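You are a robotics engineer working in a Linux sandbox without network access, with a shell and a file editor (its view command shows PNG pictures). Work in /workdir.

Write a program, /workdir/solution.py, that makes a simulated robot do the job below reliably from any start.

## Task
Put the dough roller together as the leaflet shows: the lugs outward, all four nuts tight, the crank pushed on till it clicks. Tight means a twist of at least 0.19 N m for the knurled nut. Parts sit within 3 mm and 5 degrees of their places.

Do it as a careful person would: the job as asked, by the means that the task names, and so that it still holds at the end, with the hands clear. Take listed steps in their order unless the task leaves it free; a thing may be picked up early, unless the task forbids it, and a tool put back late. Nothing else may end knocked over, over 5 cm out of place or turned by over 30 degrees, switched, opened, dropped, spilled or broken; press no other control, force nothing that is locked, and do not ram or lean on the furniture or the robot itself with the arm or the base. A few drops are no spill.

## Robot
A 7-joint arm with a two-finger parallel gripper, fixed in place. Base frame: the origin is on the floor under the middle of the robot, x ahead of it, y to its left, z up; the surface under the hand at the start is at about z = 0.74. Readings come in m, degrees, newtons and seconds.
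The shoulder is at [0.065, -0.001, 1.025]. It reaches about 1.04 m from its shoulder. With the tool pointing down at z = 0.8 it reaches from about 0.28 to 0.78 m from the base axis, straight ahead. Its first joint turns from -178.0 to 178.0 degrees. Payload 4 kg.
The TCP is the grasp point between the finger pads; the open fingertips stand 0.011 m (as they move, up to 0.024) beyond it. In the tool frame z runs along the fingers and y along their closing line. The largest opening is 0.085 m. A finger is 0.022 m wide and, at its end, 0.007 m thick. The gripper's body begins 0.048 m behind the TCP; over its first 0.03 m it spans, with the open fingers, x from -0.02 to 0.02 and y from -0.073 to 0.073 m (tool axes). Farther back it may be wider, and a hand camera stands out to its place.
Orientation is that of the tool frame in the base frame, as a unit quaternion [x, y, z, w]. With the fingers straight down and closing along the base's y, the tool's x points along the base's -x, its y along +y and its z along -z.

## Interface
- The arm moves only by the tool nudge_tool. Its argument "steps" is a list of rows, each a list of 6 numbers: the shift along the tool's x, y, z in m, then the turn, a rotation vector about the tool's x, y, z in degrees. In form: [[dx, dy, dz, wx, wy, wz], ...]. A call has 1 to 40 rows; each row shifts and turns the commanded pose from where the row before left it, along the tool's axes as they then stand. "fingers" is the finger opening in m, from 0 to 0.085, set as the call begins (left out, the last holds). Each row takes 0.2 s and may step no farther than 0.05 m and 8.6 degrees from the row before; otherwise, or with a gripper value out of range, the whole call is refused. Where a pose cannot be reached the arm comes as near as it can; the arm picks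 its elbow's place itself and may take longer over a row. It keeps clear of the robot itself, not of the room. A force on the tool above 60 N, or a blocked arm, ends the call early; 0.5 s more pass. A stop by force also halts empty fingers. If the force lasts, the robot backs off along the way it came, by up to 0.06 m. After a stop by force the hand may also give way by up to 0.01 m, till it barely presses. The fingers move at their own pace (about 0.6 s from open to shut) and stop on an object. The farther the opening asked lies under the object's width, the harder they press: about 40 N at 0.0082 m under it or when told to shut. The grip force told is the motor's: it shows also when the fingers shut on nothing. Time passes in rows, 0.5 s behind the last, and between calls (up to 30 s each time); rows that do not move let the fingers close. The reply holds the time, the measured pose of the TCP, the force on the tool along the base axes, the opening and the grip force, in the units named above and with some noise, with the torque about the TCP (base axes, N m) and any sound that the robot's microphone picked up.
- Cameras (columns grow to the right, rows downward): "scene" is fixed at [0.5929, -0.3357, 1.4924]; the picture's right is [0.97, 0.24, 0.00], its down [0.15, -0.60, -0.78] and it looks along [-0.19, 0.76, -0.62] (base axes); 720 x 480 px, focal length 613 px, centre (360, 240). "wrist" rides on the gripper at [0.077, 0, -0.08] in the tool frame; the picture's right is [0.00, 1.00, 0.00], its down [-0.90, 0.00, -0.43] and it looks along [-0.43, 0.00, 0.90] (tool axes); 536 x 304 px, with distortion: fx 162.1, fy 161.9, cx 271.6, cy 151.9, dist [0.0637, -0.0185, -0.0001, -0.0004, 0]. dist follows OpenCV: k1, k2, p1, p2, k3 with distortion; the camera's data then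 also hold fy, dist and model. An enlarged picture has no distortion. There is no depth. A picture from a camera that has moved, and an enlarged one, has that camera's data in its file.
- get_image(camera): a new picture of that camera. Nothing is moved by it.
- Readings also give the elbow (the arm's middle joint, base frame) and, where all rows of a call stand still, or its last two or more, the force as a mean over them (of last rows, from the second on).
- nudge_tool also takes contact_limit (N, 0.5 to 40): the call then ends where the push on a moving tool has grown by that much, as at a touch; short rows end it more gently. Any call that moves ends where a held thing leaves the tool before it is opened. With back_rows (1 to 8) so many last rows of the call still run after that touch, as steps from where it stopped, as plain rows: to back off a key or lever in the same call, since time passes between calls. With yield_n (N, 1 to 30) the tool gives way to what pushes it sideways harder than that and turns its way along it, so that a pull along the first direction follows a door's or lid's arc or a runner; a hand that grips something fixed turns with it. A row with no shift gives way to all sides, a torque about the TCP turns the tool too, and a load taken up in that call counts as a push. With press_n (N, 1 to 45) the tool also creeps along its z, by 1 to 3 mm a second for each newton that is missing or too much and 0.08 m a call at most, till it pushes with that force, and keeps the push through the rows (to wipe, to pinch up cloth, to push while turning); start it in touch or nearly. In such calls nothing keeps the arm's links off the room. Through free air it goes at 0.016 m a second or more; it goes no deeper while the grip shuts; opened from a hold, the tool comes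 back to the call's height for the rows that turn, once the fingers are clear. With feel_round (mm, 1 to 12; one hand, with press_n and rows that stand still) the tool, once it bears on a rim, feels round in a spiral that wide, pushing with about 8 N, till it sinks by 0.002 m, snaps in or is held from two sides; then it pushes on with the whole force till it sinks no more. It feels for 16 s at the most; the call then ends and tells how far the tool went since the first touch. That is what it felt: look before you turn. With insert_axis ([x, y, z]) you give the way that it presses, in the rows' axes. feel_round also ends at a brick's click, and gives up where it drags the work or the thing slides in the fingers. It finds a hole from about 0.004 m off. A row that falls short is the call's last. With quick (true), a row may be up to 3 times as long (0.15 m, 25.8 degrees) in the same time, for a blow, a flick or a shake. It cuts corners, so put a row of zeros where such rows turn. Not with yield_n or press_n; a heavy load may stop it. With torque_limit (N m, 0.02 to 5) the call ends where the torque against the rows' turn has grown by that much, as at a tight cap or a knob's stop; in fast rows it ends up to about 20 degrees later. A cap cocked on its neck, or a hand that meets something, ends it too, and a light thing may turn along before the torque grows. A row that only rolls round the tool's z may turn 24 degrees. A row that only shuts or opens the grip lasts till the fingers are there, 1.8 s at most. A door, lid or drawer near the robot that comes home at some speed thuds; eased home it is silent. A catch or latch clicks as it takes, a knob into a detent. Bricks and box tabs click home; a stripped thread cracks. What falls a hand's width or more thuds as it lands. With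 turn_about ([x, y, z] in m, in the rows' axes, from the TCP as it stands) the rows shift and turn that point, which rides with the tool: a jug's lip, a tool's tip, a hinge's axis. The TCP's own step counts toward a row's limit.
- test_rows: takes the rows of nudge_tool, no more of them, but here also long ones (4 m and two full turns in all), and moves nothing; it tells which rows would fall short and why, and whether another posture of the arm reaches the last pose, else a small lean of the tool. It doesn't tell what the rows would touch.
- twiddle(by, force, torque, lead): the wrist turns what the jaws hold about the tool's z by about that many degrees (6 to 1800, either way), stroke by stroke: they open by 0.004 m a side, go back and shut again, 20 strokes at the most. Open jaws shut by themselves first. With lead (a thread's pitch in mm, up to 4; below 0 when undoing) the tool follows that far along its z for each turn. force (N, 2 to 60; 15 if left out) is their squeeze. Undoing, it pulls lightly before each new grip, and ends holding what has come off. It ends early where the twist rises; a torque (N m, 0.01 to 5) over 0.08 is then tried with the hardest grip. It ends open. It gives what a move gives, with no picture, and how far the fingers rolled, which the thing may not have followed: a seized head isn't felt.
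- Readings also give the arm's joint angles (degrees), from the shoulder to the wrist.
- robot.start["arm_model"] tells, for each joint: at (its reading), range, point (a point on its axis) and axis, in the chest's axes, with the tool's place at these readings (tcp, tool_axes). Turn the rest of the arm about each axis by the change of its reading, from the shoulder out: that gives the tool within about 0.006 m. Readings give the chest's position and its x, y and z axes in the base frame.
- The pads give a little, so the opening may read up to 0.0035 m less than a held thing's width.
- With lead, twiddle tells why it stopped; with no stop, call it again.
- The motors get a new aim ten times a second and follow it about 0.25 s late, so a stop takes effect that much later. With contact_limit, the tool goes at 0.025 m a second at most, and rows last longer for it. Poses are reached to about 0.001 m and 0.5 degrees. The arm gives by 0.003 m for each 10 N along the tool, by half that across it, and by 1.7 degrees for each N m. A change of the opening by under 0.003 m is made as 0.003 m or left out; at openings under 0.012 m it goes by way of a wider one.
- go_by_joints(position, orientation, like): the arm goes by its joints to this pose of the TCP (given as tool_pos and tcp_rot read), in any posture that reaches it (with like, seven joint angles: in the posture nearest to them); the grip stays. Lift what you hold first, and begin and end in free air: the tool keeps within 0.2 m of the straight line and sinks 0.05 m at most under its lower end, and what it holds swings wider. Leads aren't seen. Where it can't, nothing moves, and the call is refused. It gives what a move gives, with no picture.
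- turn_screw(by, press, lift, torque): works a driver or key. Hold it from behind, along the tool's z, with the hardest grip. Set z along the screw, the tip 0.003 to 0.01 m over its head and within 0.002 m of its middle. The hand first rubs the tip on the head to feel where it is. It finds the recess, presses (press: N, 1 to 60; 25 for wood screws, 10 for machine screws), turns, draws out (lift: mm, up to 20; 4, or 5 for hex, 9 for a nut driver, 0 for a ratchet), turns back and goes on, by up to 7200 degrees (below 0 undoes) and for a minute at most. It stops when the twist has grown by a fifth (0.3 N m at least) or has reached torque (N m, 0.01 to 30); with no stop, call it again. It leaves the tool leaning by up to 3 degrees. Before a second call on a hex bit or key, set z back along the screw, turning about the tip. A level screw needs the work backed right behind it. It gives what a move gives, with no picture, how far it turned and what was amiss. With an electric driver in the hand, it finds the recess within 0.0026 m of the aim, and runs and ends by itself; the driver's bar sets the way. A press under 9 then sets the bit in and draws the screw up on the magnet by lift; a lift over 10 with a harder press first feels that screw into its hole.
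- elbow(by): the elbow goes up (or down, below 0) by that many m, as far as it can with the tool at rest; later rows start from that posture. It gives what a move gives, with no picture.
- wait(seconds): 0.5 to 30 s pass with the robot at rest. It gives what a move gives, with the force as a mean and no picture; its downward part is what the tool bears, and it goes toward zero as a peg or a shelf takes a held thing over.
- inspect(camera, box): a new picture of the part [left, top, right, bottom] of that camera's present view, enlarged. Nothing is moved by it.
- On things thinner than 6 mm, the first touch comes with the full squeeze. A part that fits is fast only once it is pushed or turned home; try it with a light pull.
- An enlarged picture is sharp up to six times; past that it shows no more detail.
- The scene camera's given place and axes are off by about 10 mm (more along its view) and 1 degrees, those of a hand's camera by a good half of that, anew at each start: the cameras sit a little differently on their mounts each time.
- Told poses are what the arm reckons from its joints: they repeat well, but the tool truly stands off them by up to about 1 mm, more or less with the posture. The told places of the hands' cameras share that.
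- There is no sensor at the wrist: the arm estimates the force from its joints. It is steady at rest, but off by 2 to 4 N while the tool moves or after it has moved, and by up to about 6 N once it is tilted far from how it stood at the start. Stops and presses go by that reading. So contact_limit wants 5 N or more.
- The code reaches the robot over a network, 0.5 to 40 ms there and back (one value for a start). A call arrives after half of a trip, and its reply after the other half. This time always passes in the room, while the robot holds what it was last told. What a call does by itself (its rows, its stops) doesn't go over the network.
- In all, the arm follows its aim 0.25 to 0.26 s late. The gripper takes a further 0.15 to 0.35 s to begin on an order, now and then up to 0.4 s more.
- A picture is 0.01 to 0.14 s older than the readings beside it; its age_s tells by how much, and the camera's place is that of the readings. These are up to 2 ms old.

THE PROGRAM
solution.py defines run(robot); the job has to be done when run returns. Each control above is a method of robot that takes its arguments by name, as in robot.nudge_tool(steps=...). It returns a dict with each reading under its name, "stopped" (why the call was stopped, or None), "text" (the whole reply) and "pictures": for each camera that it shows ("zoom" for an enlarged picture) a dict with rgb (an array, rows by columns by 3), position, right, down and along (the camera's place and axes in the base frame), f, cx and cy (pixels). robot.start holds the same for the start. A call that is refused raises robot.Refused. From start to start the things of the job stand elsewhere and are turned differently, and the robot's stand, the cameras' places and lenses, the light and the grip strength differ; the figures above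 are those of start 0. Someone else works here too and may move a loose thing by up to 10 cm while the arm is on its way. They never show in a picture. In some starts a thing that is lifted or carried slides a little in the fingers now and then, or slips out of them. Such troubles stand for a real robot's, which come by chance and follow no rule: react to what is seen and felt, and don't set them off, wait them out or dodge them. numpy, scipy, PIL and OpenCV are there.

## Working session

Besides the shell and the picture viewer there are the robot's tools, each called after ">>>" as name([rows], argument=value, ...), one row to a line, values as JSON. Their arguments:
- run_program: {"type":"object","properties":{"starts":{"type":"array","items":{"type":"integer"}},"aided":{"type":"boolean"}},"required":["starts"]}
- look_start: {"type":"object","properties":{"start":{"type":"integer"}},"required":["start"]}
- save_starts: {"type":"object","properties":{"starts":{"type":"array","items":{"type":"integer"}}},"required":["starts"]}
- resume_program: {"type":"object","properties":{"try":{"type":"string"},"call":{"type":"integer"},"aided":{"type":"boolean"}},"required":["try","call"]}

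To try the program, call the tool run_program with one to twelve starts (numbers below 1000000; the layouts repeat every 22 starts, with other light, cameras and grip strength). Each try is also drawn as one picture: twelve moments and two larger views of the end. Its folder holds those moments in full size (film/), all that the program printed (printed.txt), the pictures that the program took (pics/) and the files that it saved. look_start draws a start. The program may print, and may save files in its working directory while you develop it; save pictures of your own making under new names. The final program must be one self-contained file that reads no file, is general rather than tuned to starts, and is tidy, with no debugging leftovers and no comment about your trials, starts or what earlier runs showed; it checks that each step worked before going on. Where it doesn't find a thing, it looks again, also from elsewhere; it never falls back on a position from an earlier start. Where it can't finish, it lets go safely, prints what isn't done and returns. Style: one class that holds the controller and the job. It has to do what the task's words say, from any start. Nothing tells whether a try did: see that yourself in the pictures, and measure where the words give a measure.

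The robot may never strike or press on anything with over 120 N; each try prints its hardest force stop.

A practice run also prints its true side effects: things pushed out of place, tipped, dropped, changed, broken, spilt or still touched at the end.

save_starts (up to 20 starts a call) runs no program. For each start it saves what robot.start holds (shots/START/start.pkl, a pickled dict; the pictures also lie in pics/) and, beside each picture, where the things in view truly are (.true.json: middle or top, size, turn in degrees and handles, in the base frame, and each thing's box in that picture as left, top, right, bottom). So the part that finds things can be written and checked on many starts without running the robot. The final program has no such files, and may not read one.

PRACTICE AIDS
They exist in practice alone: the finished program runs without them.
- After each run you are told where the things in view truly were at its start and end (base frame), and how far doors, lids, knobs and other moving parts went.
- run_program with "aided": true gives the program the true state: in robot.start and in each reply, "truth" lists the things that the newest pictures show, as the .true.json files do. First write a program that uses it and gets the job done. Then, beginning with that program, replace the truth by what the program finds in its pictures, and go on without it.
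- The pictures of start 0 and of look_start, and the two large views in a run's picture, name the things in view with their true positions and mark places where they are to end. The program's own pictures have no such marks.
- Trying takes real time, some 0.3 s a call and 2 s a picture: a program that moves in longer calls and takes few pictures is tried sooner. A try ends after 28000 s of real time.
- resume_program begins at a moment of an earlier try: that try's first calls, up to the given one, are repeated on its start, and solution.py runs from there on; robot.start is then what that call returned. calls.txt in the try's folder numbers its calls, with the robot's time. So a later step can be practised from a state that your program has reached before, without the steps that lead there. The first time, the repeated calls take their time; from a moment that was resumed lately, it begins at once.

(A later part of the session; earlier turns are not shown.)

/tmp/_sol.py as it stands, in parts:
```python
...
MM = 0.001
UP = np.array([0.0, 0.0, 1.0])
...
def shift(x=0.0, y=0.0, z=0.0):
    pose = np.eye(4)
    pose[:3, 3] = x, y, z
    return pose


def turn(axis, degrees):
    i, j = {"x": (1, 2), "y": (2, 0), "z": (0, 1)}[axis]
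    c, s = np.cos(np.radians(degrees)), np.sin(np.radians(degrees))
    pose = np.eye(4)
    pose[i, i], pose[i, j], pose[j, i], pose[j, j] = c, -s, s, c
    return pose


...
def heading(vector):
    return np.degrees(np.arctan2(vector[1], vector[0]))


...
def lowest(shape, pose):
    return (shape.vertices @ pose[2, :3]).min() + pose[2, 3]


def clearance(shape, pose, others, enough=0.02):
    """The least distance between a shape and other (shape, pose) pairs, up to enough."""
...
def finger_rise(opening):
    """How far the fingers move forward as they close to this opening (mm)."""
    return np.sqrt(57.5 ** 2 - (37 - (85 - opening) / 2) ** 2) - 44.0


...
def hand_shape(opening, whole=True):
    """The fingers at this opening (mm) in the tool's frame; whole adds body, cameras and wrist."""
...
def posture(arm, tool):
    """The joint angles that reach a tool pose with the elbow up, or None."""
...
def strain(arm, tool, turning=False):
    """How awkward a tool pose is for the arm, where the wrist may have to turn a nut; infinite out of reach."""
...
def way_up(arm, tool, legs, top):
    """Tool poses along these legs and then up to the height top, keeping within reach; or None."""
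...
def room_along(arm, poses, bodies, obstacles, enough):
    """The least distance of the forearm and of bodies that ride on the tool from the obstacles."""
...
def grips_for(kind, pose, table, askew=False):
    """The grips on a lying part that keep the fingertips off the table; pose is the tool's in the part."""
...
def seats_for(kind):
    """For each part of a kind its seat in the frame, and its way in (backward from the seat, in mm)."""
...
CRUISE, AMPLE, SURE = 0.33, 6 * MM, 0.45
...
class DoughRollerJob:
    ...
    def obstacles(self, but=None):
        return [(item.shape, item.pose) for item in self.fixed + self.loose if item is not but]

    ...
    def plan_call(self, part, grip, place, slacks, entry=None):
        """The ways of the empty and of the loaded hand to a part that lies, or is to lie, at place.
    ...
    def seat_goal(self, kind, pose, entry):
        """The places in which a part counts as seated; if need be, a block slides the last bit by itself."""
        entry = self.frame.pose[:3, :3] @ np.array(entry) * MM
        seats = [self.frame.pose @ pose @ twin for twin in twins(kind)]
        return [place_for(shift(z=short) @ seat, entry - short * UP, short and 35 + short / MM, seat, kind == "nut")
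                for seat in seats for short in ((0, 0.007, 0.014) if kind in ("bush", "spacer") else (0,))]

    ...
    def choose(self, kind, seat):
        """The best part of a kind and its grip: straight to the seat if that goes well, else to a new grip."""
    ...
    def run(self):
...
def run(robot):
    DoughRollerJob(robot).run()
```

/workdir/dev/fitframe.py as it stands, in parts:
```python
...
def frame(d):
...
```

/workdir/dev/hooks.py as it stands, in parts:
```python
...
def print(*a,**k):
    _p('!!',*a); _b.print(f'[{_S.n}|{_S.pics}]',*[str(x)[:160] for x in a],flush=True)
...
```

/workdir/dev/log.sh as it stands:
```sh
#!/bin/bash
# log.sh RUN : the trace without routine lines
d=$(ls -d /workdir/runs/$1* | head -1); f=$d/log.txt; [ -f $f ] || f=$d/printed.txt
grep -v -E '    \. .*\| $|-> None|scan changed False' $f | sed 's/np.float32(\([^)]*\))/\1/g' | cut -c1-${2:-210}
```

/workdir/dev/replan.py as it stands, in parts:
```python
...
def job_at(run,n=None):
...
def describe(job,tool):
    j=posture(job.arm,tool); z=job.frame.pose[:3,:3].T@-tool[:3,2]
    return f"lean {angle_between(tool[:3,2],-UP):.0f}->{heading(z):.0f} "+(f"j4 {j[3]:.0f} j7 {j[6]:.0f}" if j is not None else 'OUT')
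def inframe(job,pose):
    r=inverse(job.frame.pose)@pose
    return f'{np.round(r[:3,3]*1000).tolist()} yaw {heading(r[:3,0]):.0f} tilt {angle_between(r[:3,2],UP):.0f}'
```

```bash
cd /workdir && dev/log.sh 017_start9 250 | awk -F'[][|]' '$2+0>=598 && $2+0<=790' | grep -v "sight_frame\|recognise 1\|scan " | cut -c1-250
```

```text
[599|161] sight_held share 0.6 0.6 167 moved [-0.3, -0.0, 0.5] -1.7 0.2s [-97.1, 29.3, 185.1] yaw -179.9 tilt 1.5 err [-0.1, -0.5, -1.3] yaw 89.9 vs -86.0 tilt 3
[602|161] settled [-0.12, -0.25, -0.17] 0.12 lean 1>-149 j4 66 j7 75
[602|161] short 17.83 off [-0.12, -0.25, 17.83] F [0.6, 0.7, -0.6]
[603|161]    . nudge_tool 4 {'contact_limit': 6.0} t 1134.2 F [-2.0, -0.1, 0.1] T [-0.09, -0.21, 0.04] op 0.026 36.6 j [43.0, 40.0, -3.0, 67.0, 3.0, 73.0, 74.0] | stopped in row 4: touch
[603|161] short 5.03 off [0.39, 0.24, 5.03] F [0.1, -2.0, 0.1]
[604|161]    . twiddle 0 {'by': 1080.0, 'force': 15.0, 'torque': 0.3, 'lead': 1.0} t 1198.0 F [-0.5, -1.8, -1.7] T [0.37, -0.14, 0.03] op 0.0392 0.1 j [62.0, 43.0, 36.0, 68.0, -24.0, 77.0, -168.0] | fingers rolled: 980.0 / strokes: 6
[604|161] short 3.33 off [0.39, 0.34, 3.33] F [1.8, -0.5, -1.7]
[605|161]    . twiddle 0 {'by': 1080.0, 'force': 15.0, 'torque': 0.3, 'lead': 1.0} t 1271.1 F [0.8, -0.9, 1.8] T [0.1, 0.11, 0.05] op 0.0384 0.1 j [60.0, 43.0, 33.0, 68.0, -22.0, 76.0, -169.0] | fingers rolled: 900.0 / strokes: 6
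[605|161] short 1.53 off [0.5, -0.07, 1.53] F [0.9, 0.8, 1.8]
[606|161]    . twiddle 0 {'by': 1080.0, 'force': 15.0, 'torque': 0.3, 'lead': 1.0} t 1310.2 F [0.6, -0.2, 1.7] T [0.07, 0.05, 0.02] op 0.0384 0.1 j [47.0, 41.0, 6.0, 67.0, -4.0, 74.0, -68.0] | fingers rolled: 270.0 / strokes: 4 / stopped: the twist a
[607|161]    . twiddle 0 {'by': 90.0, 'force': 15.0, 'torque': 0.45, 'lead': 1.0} t 1324.7 F [-0.1, -2.0, -0.1] T [0.21, -0.02, 0.18] op 0.0384 0.0 j [53.0, 41.0, 17.0, 68.0, -11.0, 73.0, -109.0] | fingers rolled: 36.0 / strokes: 2 / stopped: the twi
[611|162] sight_seated nut [0.58, 0.59, 0.19, 0.2, 0.13] ([0.14, 0.14, -0.47], 0.86, 'err [0.9, 0.2, -0.8] yaw 89.8 vs -113.0 tilt 0')
[611|162] == fitted nut clock 1328.0
[611|162] choose nut seat w26 cost 1 at [126.7, 199.8, -0.0] yaw 89.9 tilt 0.1 lean 0>132 j4 69 j7 -2 0.9s
[622|168] sight_lying True [0.53, 0.53] [126.9, 199.7, 0.0] yaw 89.6 tilt 0.1 err [0.9, -0.0, -0.4] yaw -0.6 vs -116.0 tilt 0
[627|168]    . nudge_tool 16 {} t 1352.5 F [1.0, -1.8, -1.7] T [0.23, 0.09, 0.02] op 0.0 26.6 j [16.0, 44.0, 0.0, 56.0, -0.0, 79.0, -2.0] | heard: thud / stopped in row 9: the held thing left the tool
[627|168] !! nut: the nut has left the fingers
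[628|168] search ['nut'] mishap [127.0, 200.0, -0.0]
[646|172] recognise 3 ['nut'] [121.0, 272.0, 15.0] [[0.6, 0.6, 0.6]] -> ('nut', '[121.9, 273.7, -4.6] yaw 90.6 tilt 0.8', 'err [1.0, 0.8, -4.9] yaw 0.4 vs -70.0 tilt 180') 1.1s
[646|172] searched; unfound set() [('leaflet', '[-347.6, 183.4, 0.0] yaw 11.5 tilt 0.0'), ('cradle', '[-333.5, 8.5, -0.0] yaw -177.4 tilt 0.1')]
[646|172] choose nut seat w26 cost 2 at [121.9, 273.7, -4.6] yaw 90.6 tilt 0.8 lean 1>84 j4 44 j7 0 1.3s
[658|179] sight_lying True [0.52, 0.53] [122.0, 273.7, -3.8] yaw 89.6 tilt 0.8 err [1.0, 0.6, -4.1] yaw -0.5 vs -70.0 tilt 180
[664|180] sight_held share 0.49 0.54 159 moved [-0.8, 0.1, 0.2] 3.2 0.1s [134.5, 222.4, 298.2] yaw 90.8 tilt 2.7 err [-0.1, 0.9, -4.2] yaw 0.6 vs -70.0 tilt 180
[665|180]    . go_by_joints 0 {} t 1403.3 F [-1.4, -1.4, 1.0] T [0.21, -0.15, 0.06] op 0.0 29.7 j [16.0, 51.0, 1.0, 23.0, -1.0, 107.0, 2.0] | heard: thud / stopped: the held thing left the tool
[665|180] !! nut: the nut has left the fingers
[669|181] sight_seated nut [0.15, 0.1, 0.1, 0.17, 0.17] None
[669|181] search ['nut'] mishap [128.0, 220.0, -0.0]
[688|185] recognise 3 ['nut'] [108.0, 157.0, 15.0] [[0.56, 0.56, 0.56]] -> ('nut', '[108.1, 155.7, -4.6] yaw -159.9 tilt 1.0', 'err [0.9, -0.0, -5.1] yaw 109.9 vs -86.0 tilt 180') 1.3s
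[688|185] searched; unfound set() [('leaflet', '[-347.6, 183.4, 0.0] yaw 11.5 tilt 0.0'), ('cradle', '[-333.5, 8.5, -0.0] yaw -177.4 tilt 0.1')]
[688|185] choose nut seat w26 cost 4 at [182.7, -87.3, 0.1] yaw 48.7 tilt 1.7 lean 2>-83 j4 133 j7 -6 1.6s
[695|187] sight_lying True [0.57, 0.57] [182.9, -86.8, 0.8] yaw 45.8 tilt 1.7 err [1.0, 0.9, 0.0] yaw -44.4 vs 71.0 tilt 0
[701|188] sight_held share 0.44 0.44 155 moved [-1.2, 0.1, 0.1] -0.7 0.1s [182.7, -87.5, 299.3] yaw 48.8 tilt 0.7 err [0.2, 0.9, 298.6] yaw -41.4 vs 71.0 tilt 0
[704|189] sight_held share 0.59 0.6 155 moved [-0.1, 0.0, 0.5] -0.7 0.2s [-97.4, -28.9, 185.8] yaw 164.9 tilt 0.8 err [-57.2, 1.0, 17.4] yaw 74.7 vs -113.0 tilt 0
[709|189] settled [-0.22, 0.08, -0.21] 0.24 lean 1>44 j4 76 j7 88
[709|189] short 17.79 off [-0.22, 0.08, 17.79] F [1.1, 0.6, 1.1]
[710|189]    . nudge_tool 4 {'contact_limit': 6.0} t 1482.5 F [0.8, 0.6, 0.1] T [-0.15, 0.01, 0.08] op 0.0256 36.9 j [45.0, 34.0, -4.0, 77.0, 1.0, 68.0, 86.0] | stopped in row 4: touch
[710|189] short 11.19 off [0.09, 0.17, 11.19] F [-0.6, 0.8, 0.1]
[711|189] short 13.39 off [-0.02, -0.12, 13.39] F [-0.7, 1.8, -0.8]
[712|189]    . nudge_tool 3 {'contact_limit': 6.0} t 1484.5 F [0.5, 0.8, -1.5] T [-0.1, -0.01, 0.12] op 0.0256 36.7 j [45.0, 34.0, -4.0, 77.0, 1.0, 68.0, 86.0] | stopped in row 3: touch
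[712|189] short 10.79 off [-0.21, 0.07, 10.79] F [-0.8, 0.5, -1.5]
[713|189]    . nudge_tool 3 {'press_n': 8.0, 'feel_round': 3.0, 'insert_axis': [-0.021, -0.003, 1.0]} t 1502.0 F [0.9, -3.6, 4.6] T [0.23, 0.07, 0.18] op 0.0252 36.8 j [44.0, 35.0, -6.0, 78.0, 2.0, 67.0, 85.0] | the tool went since the first touch: [
[713|189] short 3.59 off [0.29, -0.03, 3.59] F [3.6, 0.9, 4.6]
[714|189]    . twiddle 0 {'by': 1080.0, 'force': 15.0, 'torque': 0.3, 'lead': 1.0} t 1566.9 F [-0.5, -0.6, 0.1] T [0.14, -0.1, 0.04] op 0.0384 0.0 j [69.0, 38.0, 37.0, 79.0, -24.0, 71.0, -175.0] | fingers rolled: 1000.0 / strokes: 6
[714|189] short 1.38 off [0.19, 1.17, 1.38] F [0.6, -0.5, 0.1]
[715|189]    . twiddle 0 {'by': 1080.0, 'force': 15.0, 'torque': 0.3, 'lead': 1.0} t 1638.6 F [0.2, 0.0, 1.1] T [-0.01, 0.02, 0.05] op 0.0384 0.1 j [69.0, 38.0, 37.0, 79.0, -23.0, 70.0, -176.0] | fingers rolled: 900.0 / strokes: 6
[715|189] short 0.09 off [0.5, 0.26, 0.09] F [-0.0, 0.2, 1.1]
[716|189]    . twiddle 0 {'by': 1080.0, 'force': 15.0, 'torque': 0.3, 'lead': 1.0} t 1676.2 F [-0.4, -0.8, -0.1] T [0.15, 0.01, 0.1] op 0.0384 0.1 j [48.0, 34.0, -1.0, 79.0, -0.0, 66.0, -48.0] | fingers rolled: 270.0 / strokes: 4 / stopped: the twist
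[717|189]    . twiddle 0 {'by': 90.0, 'force': 15.0, 'torque': 0.45, 'lead': 1.0} t 1692.5 F [0.3, -2.6, 1.0] T [0.48, -0.04, 0.08] op 0.0384 0.1 j [61.0, 36.0, 23.0, 79.0, -15.0, 68.0, -133.0] | fingers rolled: 90.0 / strokes: 3
[717|189] short -0.71 off [0.7, 0.16, -0.71] F [2.6, 0.3, 1.0]
[718|189]    . twiddle 0 {'by': 1080.0, 'force': 15.0, 'torque': 0.3, 'lead': 1.0} t 1704.5 F [1.0, 0.2, -0.6] T [-0.04, 0.09, 0.11] op 0.0384 0.1 j [62.0, 36.0, 24.0, 79.0, -15.0, 68.0, -136.0] | fingers rolled: 1.0 / strokes: 2 / stopped: the twist
[719|189]    . twiddle 0 {'by': 90.0, 'force': 15.0, 'torque': 0.45, 'lead': 1.0} t 1728.7 F [-0.8, -1.2, 1.2] T [0.18, -0.12, 0.12] op 0.0384 0.0 j [69.0, 38.0, 37.0, 80.0, -24.0, 70.0, -164.0] | fingers rolled: 77.0 / strokes: 3 / stopped: the twis
[723|190] sight_seated nut [0.6, 0.59, 0.21, 0.21, 0.15] ([0.09, 0.02, -0.06], 0.88, 'err [-57.2, 0.4, -0.5] yaw 74.8 vs -113.0 tilt 0')
[723|190] == fitted nut clock 1732.3
[723|190] choose nut seat w26 cost 5 at [108.1, 155.7, -4.6] yaw -159.9 tilt 1.0 lean 1>-103 j4 80 j7 74 1.4s
[730|192] sight_lying True [0.51, 0.49] [108.1, 155.6, -4.2] yaw -161.8 tilt 1.0 err [0.8, -0.0, -4.6] yaw 108.0 vs -86.0 tilt 180
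[736|193] sight_held share 0.49 0.49 166 moved [-0.6, 0.0, 0.1] 0.7 0.1s [108.6, 155.8, 298.7] yaw -159.8 tilt 0.9 err [-0.3, 0.2, -4.7] yaw 110.0 vs -86.0 tilt 179
[739|194] sight_held share 0.52 0.52 166 moved [-0.3, -0.0, 0.3] -0.1 0.2s [97.1, -28.9, 184.7] yaw -149.8 tilt 0.3 err [0.2, -0.6, -4.9] yaw 120.0 vs -76.0 tilt 179
[742|194] settled [-0.3, -0.17, -0.27] 0.22 lean 0>-151 j4 101 j7 75
[742|194] short 17.73 off [-0.3, -0.17, 17.73] F [0.3, -0.1, -1.0]
[743|194]    . nudge_tool 4 {'contact_limit': 6.0} t 1777.8 F [0.6, -2.0, -0.1] T [0.3, 0.01, 0.05] op 0.026 36.8 j [30.0, 19.0, -0.0, 103.0, -0.0, 58.0, 75.0] | stopped in row 4: touch
[743|194] short 9.02 off [-0.19, 0.32, 9.02] F [2.0, 0.6, -0.1]
[744|194] short 10.83 off [0.61, -0.58, 10.83] F [1.3, 0.7, -0.4]
[745|194]    . nudge_tool 2 {'contact_limit': 6.0} t 1779.8 F [0.7, -1.0, 1.0] T [0.18, 0.04, -0.03] op 0.026 37.0 j [30.0, 19.0, -0.0, 102.0, 0.0, 58.0, 75.0] | stopped in row 2: touch
[745|194] short 8.03 off [0.01, -0.08, 8.03] F [1.0, 0.7, 1.0]
[746|194]    . nudge_tool 3 {'press_n': 8.0, 'feel_round': 3.0, 'insert_axis': [0.0, 0.004, 1.0]} t 1788.7 F [1.1, -2.5, 0.0] T [0.38, 0.14, 0.13] op 0.026 37.0 j [30.0, 20.0, -1.0, 104.0, 1.0, 56.0, 73.0] | the tool went since the first touch: [-0.0
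[746|194] short -4.97 off [-0.87, -0.9, -4.97] F [2.5, 1.1, 0.0]
[747|194]    . twiddle 0 {'by': 1080.0, 'force': 15.0, 'torque': 0.3, 'lead': 1.0} t 1856.7 F [1.3, -0.8, -0.2] T [0.13, 0.19, 0.1] op 0.0388 0.1 j [82.0, 48.0, 91.0, 106.0, -49.0, 80.0, -175.0] | fingers rolled: 1020.0 / strokes: 6
[747|194] short -5.77 off [0.63, -1.89, -5.77] F [0.8, 1.3, -0.2]
[747|194] !! nut: the nut did not get tight
[748|194] !! backing out: the hand did not get where it was to go (None)
[749|194] !! backing out: the hand did not get where it was to go (None)
[754|195] sight_seated nut [0.59, 0.6, 0.19, 0.18, 0.17] ([-0.19, -0.33, -3.32], 0.81, 'err [-0.2, 0.7, -3.9] yaw 119.8 vs -23.0 tilt 180')
[757|195] short -3.47 off [-0.78, -0.89, -3.47] F [1.1, 0.0, 2.1]
[758|195]    . twiddle 0 {'by': 1080.0, 'force': 15.0, 'torque': 0.3, 'lead': 1.0} t 1948.8 F [0.4, -0.9, 0.5] T [0.1, 0.0, 0.01] op 0.0384 0.0 j [82.0, 46.0, 90.0, 106.0, -48.0, 78.0, -175.0] | fingers rolled: 1020.0 / strokes: 6
[758|195] short -2.87 off [1.53, -1.29, -2.87] F [0.9, 0.4, 0.5]
[759|195]    . twiddle 0 {'by': 1080.0, 'force': 15.0, 'torque': 0.3, 'lead': 1.0} t 2009.4 F [1.6, -1.7, -0.5] T [0.3, 0.15, 0.11] op 0.0384 0.1 j [82.0, 47.0, 90.0, 106.0, -48.0, 78.0, -175.0] | fingers rolled: 720.0 / strokes: 5
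[759|195] short -2.17 off [1.92, 0.31, -2.17] F [1.7, 1.6, -0.5]
[760|195]    . twiddle 0 {'by': 1080.0, 'force': 15.0, 'torque': 0.3, 'lead': 1.0} t 2070.4 F [-1.2, -2.0, -1.0] T [0.32, -0.19, -0.05] op 0.0384 0.1 j [81.0, 46.0, 90.0, 106.0, -47.0, 79.0, -176.0] | fingers rolled: 720.0 / strokes: 5
[760|195] short -2.47 off [1.33, -1.49, -2.47] F [2.0, -1.2, -1.0]
[761|195]    . twiddle 0 {'by': 1080.0, 'force': 15.0, 'torque': 0.3, 'lead': 1.0} t 2131.3 F [0.7, -1.0, -0.1] T [0.13, -0.03, 0.14] op 0.0384 0.1 j [82.0, 47.0, 90.0, 105.0, -48.0, 79.0, -176.0] | fingers rolled: 720.0 / strokes: 5
[761|195] short -3.17 off [1.03, -1.59, -3.17] F [1.0, 0.7, -0.1]
[761|195] !! nut: the nut did not get tight
[762|195] !! backing out: the hand did not get where it was to go (None)
[763|195] !! backing out: the hand did not get where it was to go (None)
[768|196] sight_seated nut [0.6, 0.17, 0.18, 0.17, 0.19] ([-0.2, -0.18, -3.5], 0.84, 'err [-0.0, 0.7, -4.1] yaw 119.8 vs 31.0 tilt 180')
[771|196] short -3.87 off [0.03, -0.89, -3.87] F [-0.0, 0.8, 1.1]
[772|196]    . twiddle 0 {'by': 1080.0, 'force': 15.0, 'torque': 0.3, 'lead': 1.0} t 2223.4 F [-1.8, -0.9, 1.4] T [0.17, -0.35, 0.14] op 0.0384 0.0 j [82.0, 46.0, 90.0, 106.0, -48.0, 78.0, -175.0] | fingers rolled: 1020.0 / strokes: 6
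[772|196] short -3.27 off [1.53, -0.99, -3.27] F [0.9, -1.8, 1.4]
[772|196] !! nut: the nut did not get tight
[773|196] !! backing out: the hand did not get where it was to go (None)
[774|196] !! backing out: the hand did not get where it was to go (None)
[779|197] sight_seated nut [0.62, 0.62, 0.16, 0.17, 0.2] ([-0.05, -0.83, -3.29], 0.79, 'err [0.3, 0.5, -3.9] yaw 119.8 vs 91.0 tilt 180')
[782|197] short -3.07 off [-0.88, -0.69, -3.07] F [-0.3, -0.2, -0.5]
[783|197]    . twiddle 0 {'by': 1080.0, 'force': 15.0, 'torque': 0.3, 'lead': 1.0} t 2316.2 F [0.2, -1.2, -0.3] T [0.21, 0.0, 0.19] op 0.0384 0.0 j [82.0, 46.0, 90.0, 106.0, -47.0, 78.0, -176.0] | fingers rolled: 1020.0 / strokes: 6
[783|197] short -1.77 off [0.82, -0.99, -1.77] F [1.2, 0.2, -0.3]
[784|197]    . twiddle 0 {'by': 1080.0, 'force': 15.0, 'torque': 0.3, 'lead': 1.0} t 2376.4 F [-0.5, -1.7, -0.7] T [0.25, -0.12, 0.04] op 0.0384 0.1 j [82.0, 47.0, 90.0, 105.0, -47.0, 79.0, -175.0] | fingers rolled: 720.0 / strokes: 5
[784|197] short -1.57 off [1.42, -1.29, -1.57] F [1.7, -0.5, -0.7]
[785|197]    . twiddle 0 {'by': 1080.0, 'force': 15.0, 'torque': 0.3, 'lead': 1.0} t 2437.3 F [-0.2, -0.7, -0.2] T [0.09, -0.04, 0.04] op 0.038 0.1 j [82.0, 46.0, 89.0, 104.0, -46.0, 79.0, -176.0] | fingers rolled: 720.0 / strokes: 5
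[785|197] short 0.13 off [1.02, -0.59, 0.13] F [0.7, -0.2, -0.2]
[786|197]    . twiddle 0 {'by': 1080.0, 'force': 15.0, 'torque': 0.3, 'lead': 1.0} t 2498.0 F [0.2, -2.1, 0.6] T [0.27, 0.01, 0.05] op 0.0384 0.0 j [82.0, 47.0, 90.0, 104.0, -47.0, 80.0, -175.0] | fingers rolled: 720.0 / strokes: 5
[786|197] short 2.03 off [0.52, -0.29, 2.03] F [2.1, 0.2, 0.6]
[787|197]    . twiddle 0 {'by': 1080.0, 'force': 15.0, 'torque': 0.3, 'lead': 1.0} t 2544.4 F [-1.3, -1.4, 0.1] T [0.21, -0.23, 0.04] op 0.0144 37.1 j [58.0, 22.0, 38.0, 104.0, -15.0, 60.0, -29.0] | fingers rolled: 360.0 / strokes: 3 / stopped: the g
[787|197] !! nut: the nut could not be turned (the grip shut on nothing)
```

```bash
cd /workdir && cat > /tmp/t.py <<'EOF'
import sys; sys.path.insert(0,'/workdir/dev')
from replan import *
job=job_at('017_start8'); P=job.frame.pose
part=[p for p in job.loose if p.kind=='nut'][0]; print(inframe(job,part.pose),job.arm.upper,job.arm.fore,job.arm.hand)
obs=job.obstacles(part); rng=np.random.default_rng(0); R=[]
t0=time.time()
for i in range(20000):
    spin,pitch,slant,rake=rng.uniform(0,360),rng.uniform(-68,68),rng.uniform(-15,15)*(i%2),rng.uniform(-22,22)*(i%4>1)
    tool=shift(*part.pose[:3,3])@shift(z=.0104)@turn('z',spin)@turn('x',180+slant)@turn('y',pitch)@shift(0,rake*MM,(4.3-11-finger_rise(26))*MM)
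    rise=max(0,job.table+2*MM-lowest(hand_shape(26),tool))
    if rise>.007: continue
    tool=shift(z=rise)@tool
    j=posture(job.arm,tool)
    if j is None or j[3]<12: continue
    c=min(clearance(hand_shape(round(32+2*abs(rake))),tool,obs),clearance(hand_shape(26),tool,obs))
    if c>0: R.append((c,slant,rake,tool))
print(time.time()-t0,len(R))
for name,f in (('plain',lambda r:r[1]==0 and r[2]==0),('slant',lambda r:r[1]!=0 and r[2]==0),('rake',lambda r:r[1]==0 and r[2]!=0),('both',lambda r:r[1]!=0 and r[2]!=0)):
    S=sorted([r for r in R if f(r)],key=lambda r:-r[0]); print(name,len(S))
    for c,s,k,tool in S[:6]: print(f'   c{c*1000:.1f} slant {s:.0f} rake {k:.0f}',describe(job,tool),'cam',round(heading(P[:3,:3].T@tool[:3,0])))
EOF
python3 /tmp/t.py
```

```text
[-11.0, 132.0, 0.0] yaw 45 tilt 0 0.42087588431745515 0.3144114660759051 0.3095002100160839
43.4372136592865 748
plain 234
   c9.4 slant -0 rake -0 lean 46->162 j4 18 j7 -123 cam -18
   c9.2 slant 0 rake -0 lean 47->162 j4 18 j7 -123 cam -18
   c9.0 slant -0 rake 0 lean 42->159 j4 16 j7 -124 cam -21
   c8.9 slant 0 rake 0 lean 44->161 j4 19 j7 -124 cam -19
   c8.8 slant -0 rake -0 lean 42->158 j4 17 j7 -124 cam -22
   c8.7 slant -0 rake 0 lean 59->170 j4 20 j7 -122 cam -10
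slant 144
   c15.1 slant -8 rake 0 lean 59->174 j4 32 j7 -116 cam 13
   c14.3 slant -5 rake 0 lean 62->171 j4 20 j7 -117 cam 3
   c14.0 slant -10 rake -0 lean 63->178 j4 38 j7 -118 cam 20
   c11.4 slant -7 rake -0 lean 54->166 j4 15 j7 -113 cam -1
   c11.0 slant -10 rake 0 lean 61->180 j4 44 j7 -119 cam 22
   c10.7 slant 13 rake -0 lean 50->164 j4 16 j7 75 cam -171
rake 228
   c16.6 slant 0 rake -15 lean 59->179 j4 36 j7 -126 cam -1
   c15.4 slant -0 rake -16 lean 52->171 j4 24 j7 -121 cam -9
   c15.0 slant -0 rake -19 lean 60->-177 j4 42 j7 -127 cam 3
   c14.2 slant -0 rake -17 lean 44->164 j4 14 j7 -119 cam -16
   c14.0 slant 0 rake 21 lean 48->172 j4 28 j7 59 cam 172
   c13.8 slant -0 rake -9 lean 53->168 j4 17 j7 -120 cam -12
both 142
   c18.6 slant -7 rake -10 lean 61->175 j4 29 j7 -116 cam 11
   c15.6 slant 2 rake -15 lean 49->167 j4 17 j7 -122 cam -16
   c14.6 slant -1 rake 17 lean 41->163 j4 20 j7 57 cam 161
   c13.6 slant -1 rake -16 lean 62->176 j4 25 j7 -121 cam -2
   c11.9 slant 7 rake -19 lean 67->176 j4 14 j7 -126 cam -23
   c11.8 slant -3 rake -2 lean 56->173 j4 33 j7 -121 cam 0
```

```bash
cd /workdir && cat > /tmp/t.py <<'EOF'
import sys; sys.path.insert(0,'/workdir/dev')
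from replan import *
import cProfile,pstats
job=job_at('017_start8'); P=job.frame.pose
part=[p for p in job.loose if p.kind=='nut'][0]
obs=job.obstacles(part)
G=grips_for('nut',part.pose,job.table); print(len(G))
for g in G:
    tool=part.pose@g.pose
    if strain(job.arm,tool)<np.inf:
        c=clearance(hand_shape(32),tool,obs)
        if c>MM:
            call=job.plan_call(part,g,part.pose,(12,6))
            print(round(c*1000,1),round(g.cost),round(strain(job.arm,tool)),describe(job,tool),call and round(call.cost))
pose,entry=seats_for('nut')[3]
seat=job.seat_goal('nut',pose,entry)
cProfile.run("job.choose('nut',seat)",'/tmp/prof'); pstats.Stats('/tmp/prof').sort_stats('cumtime').print_stats(16)
EOF
python3 /tmp/t.py | cut -c1-150
```

```text
576
2.4 1 15 lean 20->45 j4 23 j7 146 None
2.4 0 10 lean 15->60 j4 31 j7 158 None
2.1 0 7 lean 15->120 j4 34 j7 -151 None
3.3 1 18 lean 20->120 j4 17 j7 -150 None
2.0 0 14 lean 20->120 j4 17 j7 30 None
2.2 1 10 lean 20->135 j4 31 j7 -139 None
4.8 1 20 lean 25->135 j4 15 j7 -138 None
4.4 0 17 lean 25->135 j4 15 j7 42 None
2.9 1 8 lean 25->150 j4 35 j7 -129 None
6.0 2 14 lean 30->150 j4 26 j7 -129 None
7.1 3 23 lean 35->150 j4 11 j7 -127 None
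7.6 1 21 lean 35->150 j4 11 j7 53 None
5.1 1 11 lean 30->150 j4 26 j7 51 None
2.5 0 5 lean 25->150 j4 35 j7 51 None
1.2 4 10 lean 40->165 j4 36 j7 -125 None
6.3 5 14 lean 45->165 j4 29 j7 -125 None
8.6 6 19 lean 50->165 j4 21 j7 -123 None
7.9 3 17 lean 50->165 j4 21 j7 57 None
6.3 2 12 lean 45->165 j4 29 j7 55 None
1.2 2 8 lean 40->165 j4 36 j7 55 None
1.3 7 12 lean 55->-180 j4 49 j7 -129 None
2.3 0 11 lean 25->30 j4 24 j7 -45 None
3.2 1 14 lean 25->30 j4 24 j7 135 None
Fri Jan  1 03:18:04 2027    /tmp/prof

         24751417 function calls (24751409 primitive calls) in 29.844 seconds

   Ordered by: cumulative time
   List reduced from 181 to 16 due to restriction <16>

   ncalls  tottime  percall  cumtime  percall filename:lineno(function)
        1    0.000    0.000   29.844   29.844 {built-in method builtins.exec}
        1    0.000    0.000   29.844   29.844 <string>:1(<module>)
        1    0.001    0.001   29.844   29.844 /tmp/_sol.py:1163(choose)
        3    0.015    0.005   28.097    9.366 /tmp/_sol.py:1085(plan_carry)
      934    0.024    0.000   21.047    0.023 /tmp/_sol.py:1046(plan_call)
      958    0.029    0.000   20.787    0.022 /tmp/_sol.py:1022(plan_way)
     2700    0.088    0.000   17.471    0.006 /tmp/_sol.py:757(room_along)
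    23874    0.138    0.000   12.558    0.001 /tmp/_sol.py:88(between)
   110623    0.920    0.000   10.340    0.000 /tmp/_sol.py:81(blend)
   156502    3.273    0.000    8.423    0.000 /tmp/_sol.py:694(posture)
   134497    2.058    0.000    8.339    0.000 /tmp/_sol.py:55(rotation_vector)
    30971    0.047    0.000    8.004    0.000 {built-in method builtins.min}
   189696    0.458    0.000    7.918    0.000 /tmp/_sol.py:1066(effort)
   187166    0.079    0.000    7.760    0.000 /tmp/_sol.py:1091(<genexpr>)
   119778    0.280    0.000    7.158    0.000 /tmp/_sol.py:720(strain)
     5792    0.858    0.000    5.091    0.001 /tmp/_sol.py:202(clearance)
```

```bash
cd /workdir && cat > /tmp/t.py <<'EOF'
import sys; sys.path.insert(0,'/workdir/dev')
from replan import *
job=job_at('017_start8'); P=job.frame.pose
part=[p for p in job.loose if p.kind=='nut'][0]
obs=job.obstacles(part)
G=grips_for('nut',part.pose,job.table); print(len(G))
for g in G:
    tool=part.pose@g.pose
    if strain(job.arm,tool)<np.inf:
        c=clearance(hand_shape(32),tool,obs)
        if c>4*MM:
            back=-tool[:3,2]; print(round(c*1000,1),describe(job,tool))
            sides=[turn('z',a)[:3,0] for a in range(0,360,30)]
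            def room(legs,op):
                poses=way_up(job.arm,tool,legs,job.table+CRUISE)
                return -99 if poses is None else round(room_along(job.arm,poses,[(hand_shape(op),np.eye(4))],obs,AMPLE)*1000)
            print('    up',room([.055*UP],32),'back',room([.055*back],32),'side',[room([.02*UP+0.05*P[:3,:3]@s],32) for s in sides],'side2',[room([.02*UP+0.05*P[:3,:3]@s,0.06*P[:3,:3]@s],32) for s in sides])
EOF
python3 /tmp/t.py | cut -c1-220
```

```text
576
4.8 lean 25->135 j4 15 j7 -138
    up -2 back -99 side [-1, -99, -99, -99, -99, -99, -99, -1, 0, -2, 0, -1] side2 [-1, -99, -99, -99, -99, -99, -99, -1, 0, -2, 0, -1]
4.4 lean 25->135 j4 15 j7 42
    up -2 back -99 side [-1, -99, -99, -99, -99, -99, -99, -1, 0, -2, 0, -1] side2 [-1, -99, -99, -99, -99, -99, -99, -1, 0, -2, 0, -1]
6.0 lean 30->150 j4 26 j7 -129
    up -3 back -99 side [-1, -99, -99, -99, -99, -99, -2, -3, -5, -7, -5, -3] side2 [-1, -99, -99, -99, -99, -99, -99, -3, -5, -7, -5, -3]
7.1 lean 35->150 j4 11 j7 -127
    up -99 back -99 side [0, -99, -99, -99, -99, -99, -99, -3, -6, -2, -6, -3] side2 [0, -99, -99, -99, -99, -99, -99, -3, -6, -2, -6, -3]
7.6 lean 35->150 j4 11 j7 53
    up -99 back -99 side [0, -99, -99, -99, -99, -99, -99, -3, -6, -2, -6, -3] side2 [0, -99, -99, -99, -99, -99, -99, -3, -6, -2, -6, -3]
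5.1 lean 30->150 j4 26 j7 51
    up -3 back -99 side [-1, -99, -99, -99, -99, -99, -2, -3, -5, -7, -5, -3] side2 [-1, -99, -99, -99, -99, -99, -99, -3, -5, -7, -5, -3]
6.3 lean 45->165 j4 29 j7 -125
    up -2 back 0 side [0, -3, -99, -99, -99, -99, -2, 0, -5, -1, -1, -4] side2 [0, -99, -99, -99, -99, -99, -99, 0, -5, -1, -1, -4]
8.6 lean 50->165 j4 21 j7 -123
    up -2 back -99 side [0, -99, -99, -99, -99, -99, -99, -5, -1, -1, -2, -3] side2 [0, -99, -99, -99, -99, -99, -99, 2, -1, -1, -2, -3]
7.9 lean 50->165 j4 21 j7 57
    up -2 back -99 side [0, -99, -99, -99, -99, -99, -99, -5, -1, -3, -2, -3] side2 [0, -99, -99, -99, -99, -99, -99, -3, -1, -3, -2, -3]
6.3 lean 45->165 j4 29 j7 55
    up -2 back 0 side [0, -3, -99, -99, -99, -99, -2, 0, -5, -1, -1, -4] side2 [0, -99, -99, -99, -99, -99, -99, 0, -5, -1, -1, -4]
```

```bash
cd /workdir && cat dev/lib.py | head -40; cat dev/redo.py; for r in 013_start0 013_start3 013_start4 013_start7 017_start8 017_start9 017_start10 017_start11; do dev/log.sh $r 170 | grep "choose \(bush\|driving\|spacer\|idle\)" | sed 's/.*choose //; s/ at \[.*tilt [0-9.]* / /' | tr '\n' ';'; echo; done
```

```text
import glob,json,os,sys
import numpy as np, cv2
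from PIL import Image
NS={}
def load_src(names=None):
    src=''.join(open(f).read() for f in sorted(glob.glob('/workdir/src/*.py')) if names is None or os.path.basename(f)[0] in names)
    open('/tmp/_sol.py','w').write(src)
    exec(compile(src,'/tmp/_sol.py','exec'),NS)
    return NS
def pic(run,n,kind=None):
    d=glob.glob(f'/workdir/runs/{run}*')[0] if not run.startswith('/') else run
    f=[g for g in glob.glob(f'{d}/pics/*.png') if int(os.path.basename(g).split('_')[0])==n and (kind is None or kind in g)][0]
    j=json.load(open(f[:-4]+'.json'))
    j={k:(np.array(v) if isinstance(v,list) else v) for k,v in j.items()}
    j['rgb']=np.array(Image.open(f).convert('RGB')); j['name']=os.path.basename(f)
    return j
def tile(ims,out,cols=3):
    h=max(i.shape[0] for i in ims); w=max(i.shape[1] for i in ims)
    rows=(len(ims)+cols-1)//cols
    M=np.zeros((h*rows,w*cols,3),np.uint8)
    for k,i in enumerate(ims): M[(k//cols)*h:(k//cols)*h+i.shape[0],(k%cols)*w:(k%cols)*w+i.shape[1]]=i
    Image.fromarray(M).save(out)
def overlay(view,items,z=1,crop=None,label=None):
    im=cv2.resize(view.rgb,None,fx=z,fy=z,interpolation=cv2.INTER_CUBIC) if z!=1 else view.rgb.copy()
    for k,(sh,pose) in enumerate(items):
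        e=NS['visible_edges'](sh,pose,view,1500)
        for p,o in zip(e.pixels,e.outline):
            q=(p+0.5)*z-0.5
            cv2.circle(im,(int(round(q[0]*16)),int(round(q[1]*16))),10,(255,0,255) if o else (0,255,255),-1,cv2.LINE_AA,4)
    if label: cv2.putText(im,label,(3,12),cv2.FONT_HERSHEY_SIMPLEX,0.4,(255,255,0),1)
    return im
def dimfit(build,dims,free,views,place,spread,x0,reaches,verbose=True):
    """joint fit of pose numbers and dimensions; build(dims)->shape"""
    from scipy.spatial import cKDTree
    g=NS; x=np.array(x0,float); dims=dict(dims); spread=np.array(spread,float)
    for reach in reaches:
        sh=build(dims); D=[]
        key=lambda s:np.c_[s.points*1000,np.abs(s.tangents)*0.3,(s.left+s.right)*0.3]
        for k in free:
            s2=build({**dims,k:dims[k]+0.003})
"""redo.py RUN pic... : draws what a picture's state holds and redoes identify offline"""
exec(open('/workdir/dev/replan.py').read())
def pics_of(run):
    d=glob.glob(f'/workdir/runs/{run}*')[0]
    P=sorted(glob.glob(d+'/pics/*.png'),key=lambda f:int(os.path.basename(f).split('_')[0]))
    return d,[f for f in P if not os.path.basename(f).startswith('000_')]
def load_view(run,n):
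    d,P=pics_of(run); S=pickle.load(open(d+'/states.pkl','rb')); st=S[n]
    best=None
    for f in P:
        j=json.load(open(f[:-4]+'.json'))
        if 'position' not in j: continue
        e=np.linalg.norm(np.array(j['position'])-(st['tool']@shift(.077,0,-.08))[:3,3])
        if e<0.004:
            k=abs(P.index(f)-(n-1))
            if best is None or k<best[0]: best=(k,f)
    return st,best and best[1]
bush seat w15 cost 36 lean 10>53 j4 68 j7 -11 3.4s;bush STAGE w44 cost 29 lean 0>-118 j4 57 j7 -34 1.9s;bush seat w15 cost 23 lean 10>-115 j4 106 j7 -12 1.0s;driving roller seat w44 cost 20 lean 5>-0 j4 61 j7 -124 3.8s;spacer seat w15 cost 25 lean 10>-75 j4 126 j7 40 2.4s;spacer seat w44 cost 15 lean 5>-123 j4 37 j7 -8 0.7s;idle roller seat w44 cost 7 lean 6>-90 j4 37 j7 53 0.4s;
bush seat w15 cost 30 lean 10>-90 j4 131 j7 64 3.3s;bush seat w15 cost 30 lean 10>-90 j4 131 j7 64 3.0s;bush seat w15 cost 23 lean 10>-35 j4 109 j7 14 3.4s;bush seat w15 cost 41 lean 10>84 j4 82 j7 -2 2.2s;driving roller seat w44 cost 39 lean 0>-138 j4 49 j7 -131 3.3s;spacer seat w44 cost 53 lean 0>-138 j4 106 j7 -83 10.4s;spacer seat w44 cost 5 lean 0>-138 j4 118 j7 137 0.2s;idle roller seat w44 cost 8 lean 8>-43 j4 37 j7 54 0.4s;
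bush seat w15 cost 25 lean 10>-173 j4 91 j7 -64 2.0s;bush seat w15 cost 25 lean 10>-173 j4 91 j7 -64 1.7s;bush seat w15 cost 37 lean 15>-42 j4 18 j7 85 0.5s;driving roller seat w44 cost 36 lean 8>56 j4 36 j7 -114 3.9s;spacer seat w15 cost 25 lean 10>-71 j4 129 j7 82 2.3s;spacer seat w44 cost 20 lean 5>-116 j4 35 j7 154 0.3s;idle roller seat w44 cost 9 lean 23>-81 j4 56 j7 50 0.4s;
bush seat w15 cost 29 lean 10>-38 j4 30 j7 120 1.7s;bush STAGE w44 cost 39 lean 10>-166 j4 35 j7 -10 1.5s;bush seat w15 cost 24 lean 10>-150 j4 91 j7 3 1.6s;driving roller seat w44 cost 19 lean 0>-99 j4 119 j7 -113 4.1s;spacer seat w15 cost 24 lean 10>-96 j4 127 j7 78 1.8s;spacer seat w44 cost 28 lean 10>17 j4 35 j7 -34 0.5s;idle roller seat w44 cost 5 lean 0>-99 j4 102 j7 -109 0.6s;
bush seat w15 cost 25 lean 10>155 j4 81 j7 -93 2.2s;bush seat w15 cost 27 lean 10>167 j4 125 j7 -123 0.8s;driving roller seat w44 cost 29 lean 6>92 j4 57 j7 -112 13.5s;spacer seat w15 cost 25 lean 10>112 j4 86 j7 -127 2.4s;spacer seat w44 cost 12 lean 0>-17 j4 105 j7 -121 1.0s;idle roller seat w44 cost 6 lean 0>-17 j4 35 j7 -111 0.4s;
bush seat w15 cost 28 lean 10>111 j4 46 j7 -160 5.1s;bush seat w15 cost 30 lean 10>1 j4 122 j7 75 2.6s;bush seat w15 cost 44 lean 10>5 j4 121 j7 78 6.9s;driving roller seat w44 cost 34 lean 5>3 j4 35 j7 33 23.9s;spacer seat w15 cost 27 lean 10>-77 j4 131 j7 32 3.9s;spacer seat w15 cost 27 lean 10>-77 j4 131 j7 33 3.7s;spacer seat w44 cost 28 lean 10>-101 j4 39 j7 146 1.7s;idle roller seat w44 cost 9 lean 23>-88 j4 34 j7 21 0.3s;
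bush seat w15 cost 22 lean 10>-123 j4 55 j7 29 3.2s;bush seat w15 cost 46 lean 5>13 j4 37 j7 -4 3.6s;driving roller seat w44 cost 16 lean 0>109 j4 124 j7 -80 8.1s;spacer seat w15 cost 23 lean 10>-77 j4 103 j7 92 6.7s;spacer seat w44 cost 11 lean 0>109 j4 77 j7 -151 0.4s;idle roller seat w44 cost 4 lean 0>109 j4 107 j7 -82 0.5s;
bush seat w15 cost 24 lean 10>-154 j4 92 j7 -29 2.0s;bush seat w15 cost 26 lean 10>-34 j4 118 j7 101 0.9s;driving roller seat w44 cost 19 lean 0>84 j4 70 j7 -123 7.5s;spacer seat w15 cost 25 lean 10>20 j4 67 j7 148 2.6s;spacer seat w44 cost 19 lean 5>25 j4 57 j7 138 1.1s;idle roller seat w44 cost 6 lean 0>84 j4 45 j7 61 0.4s;
```

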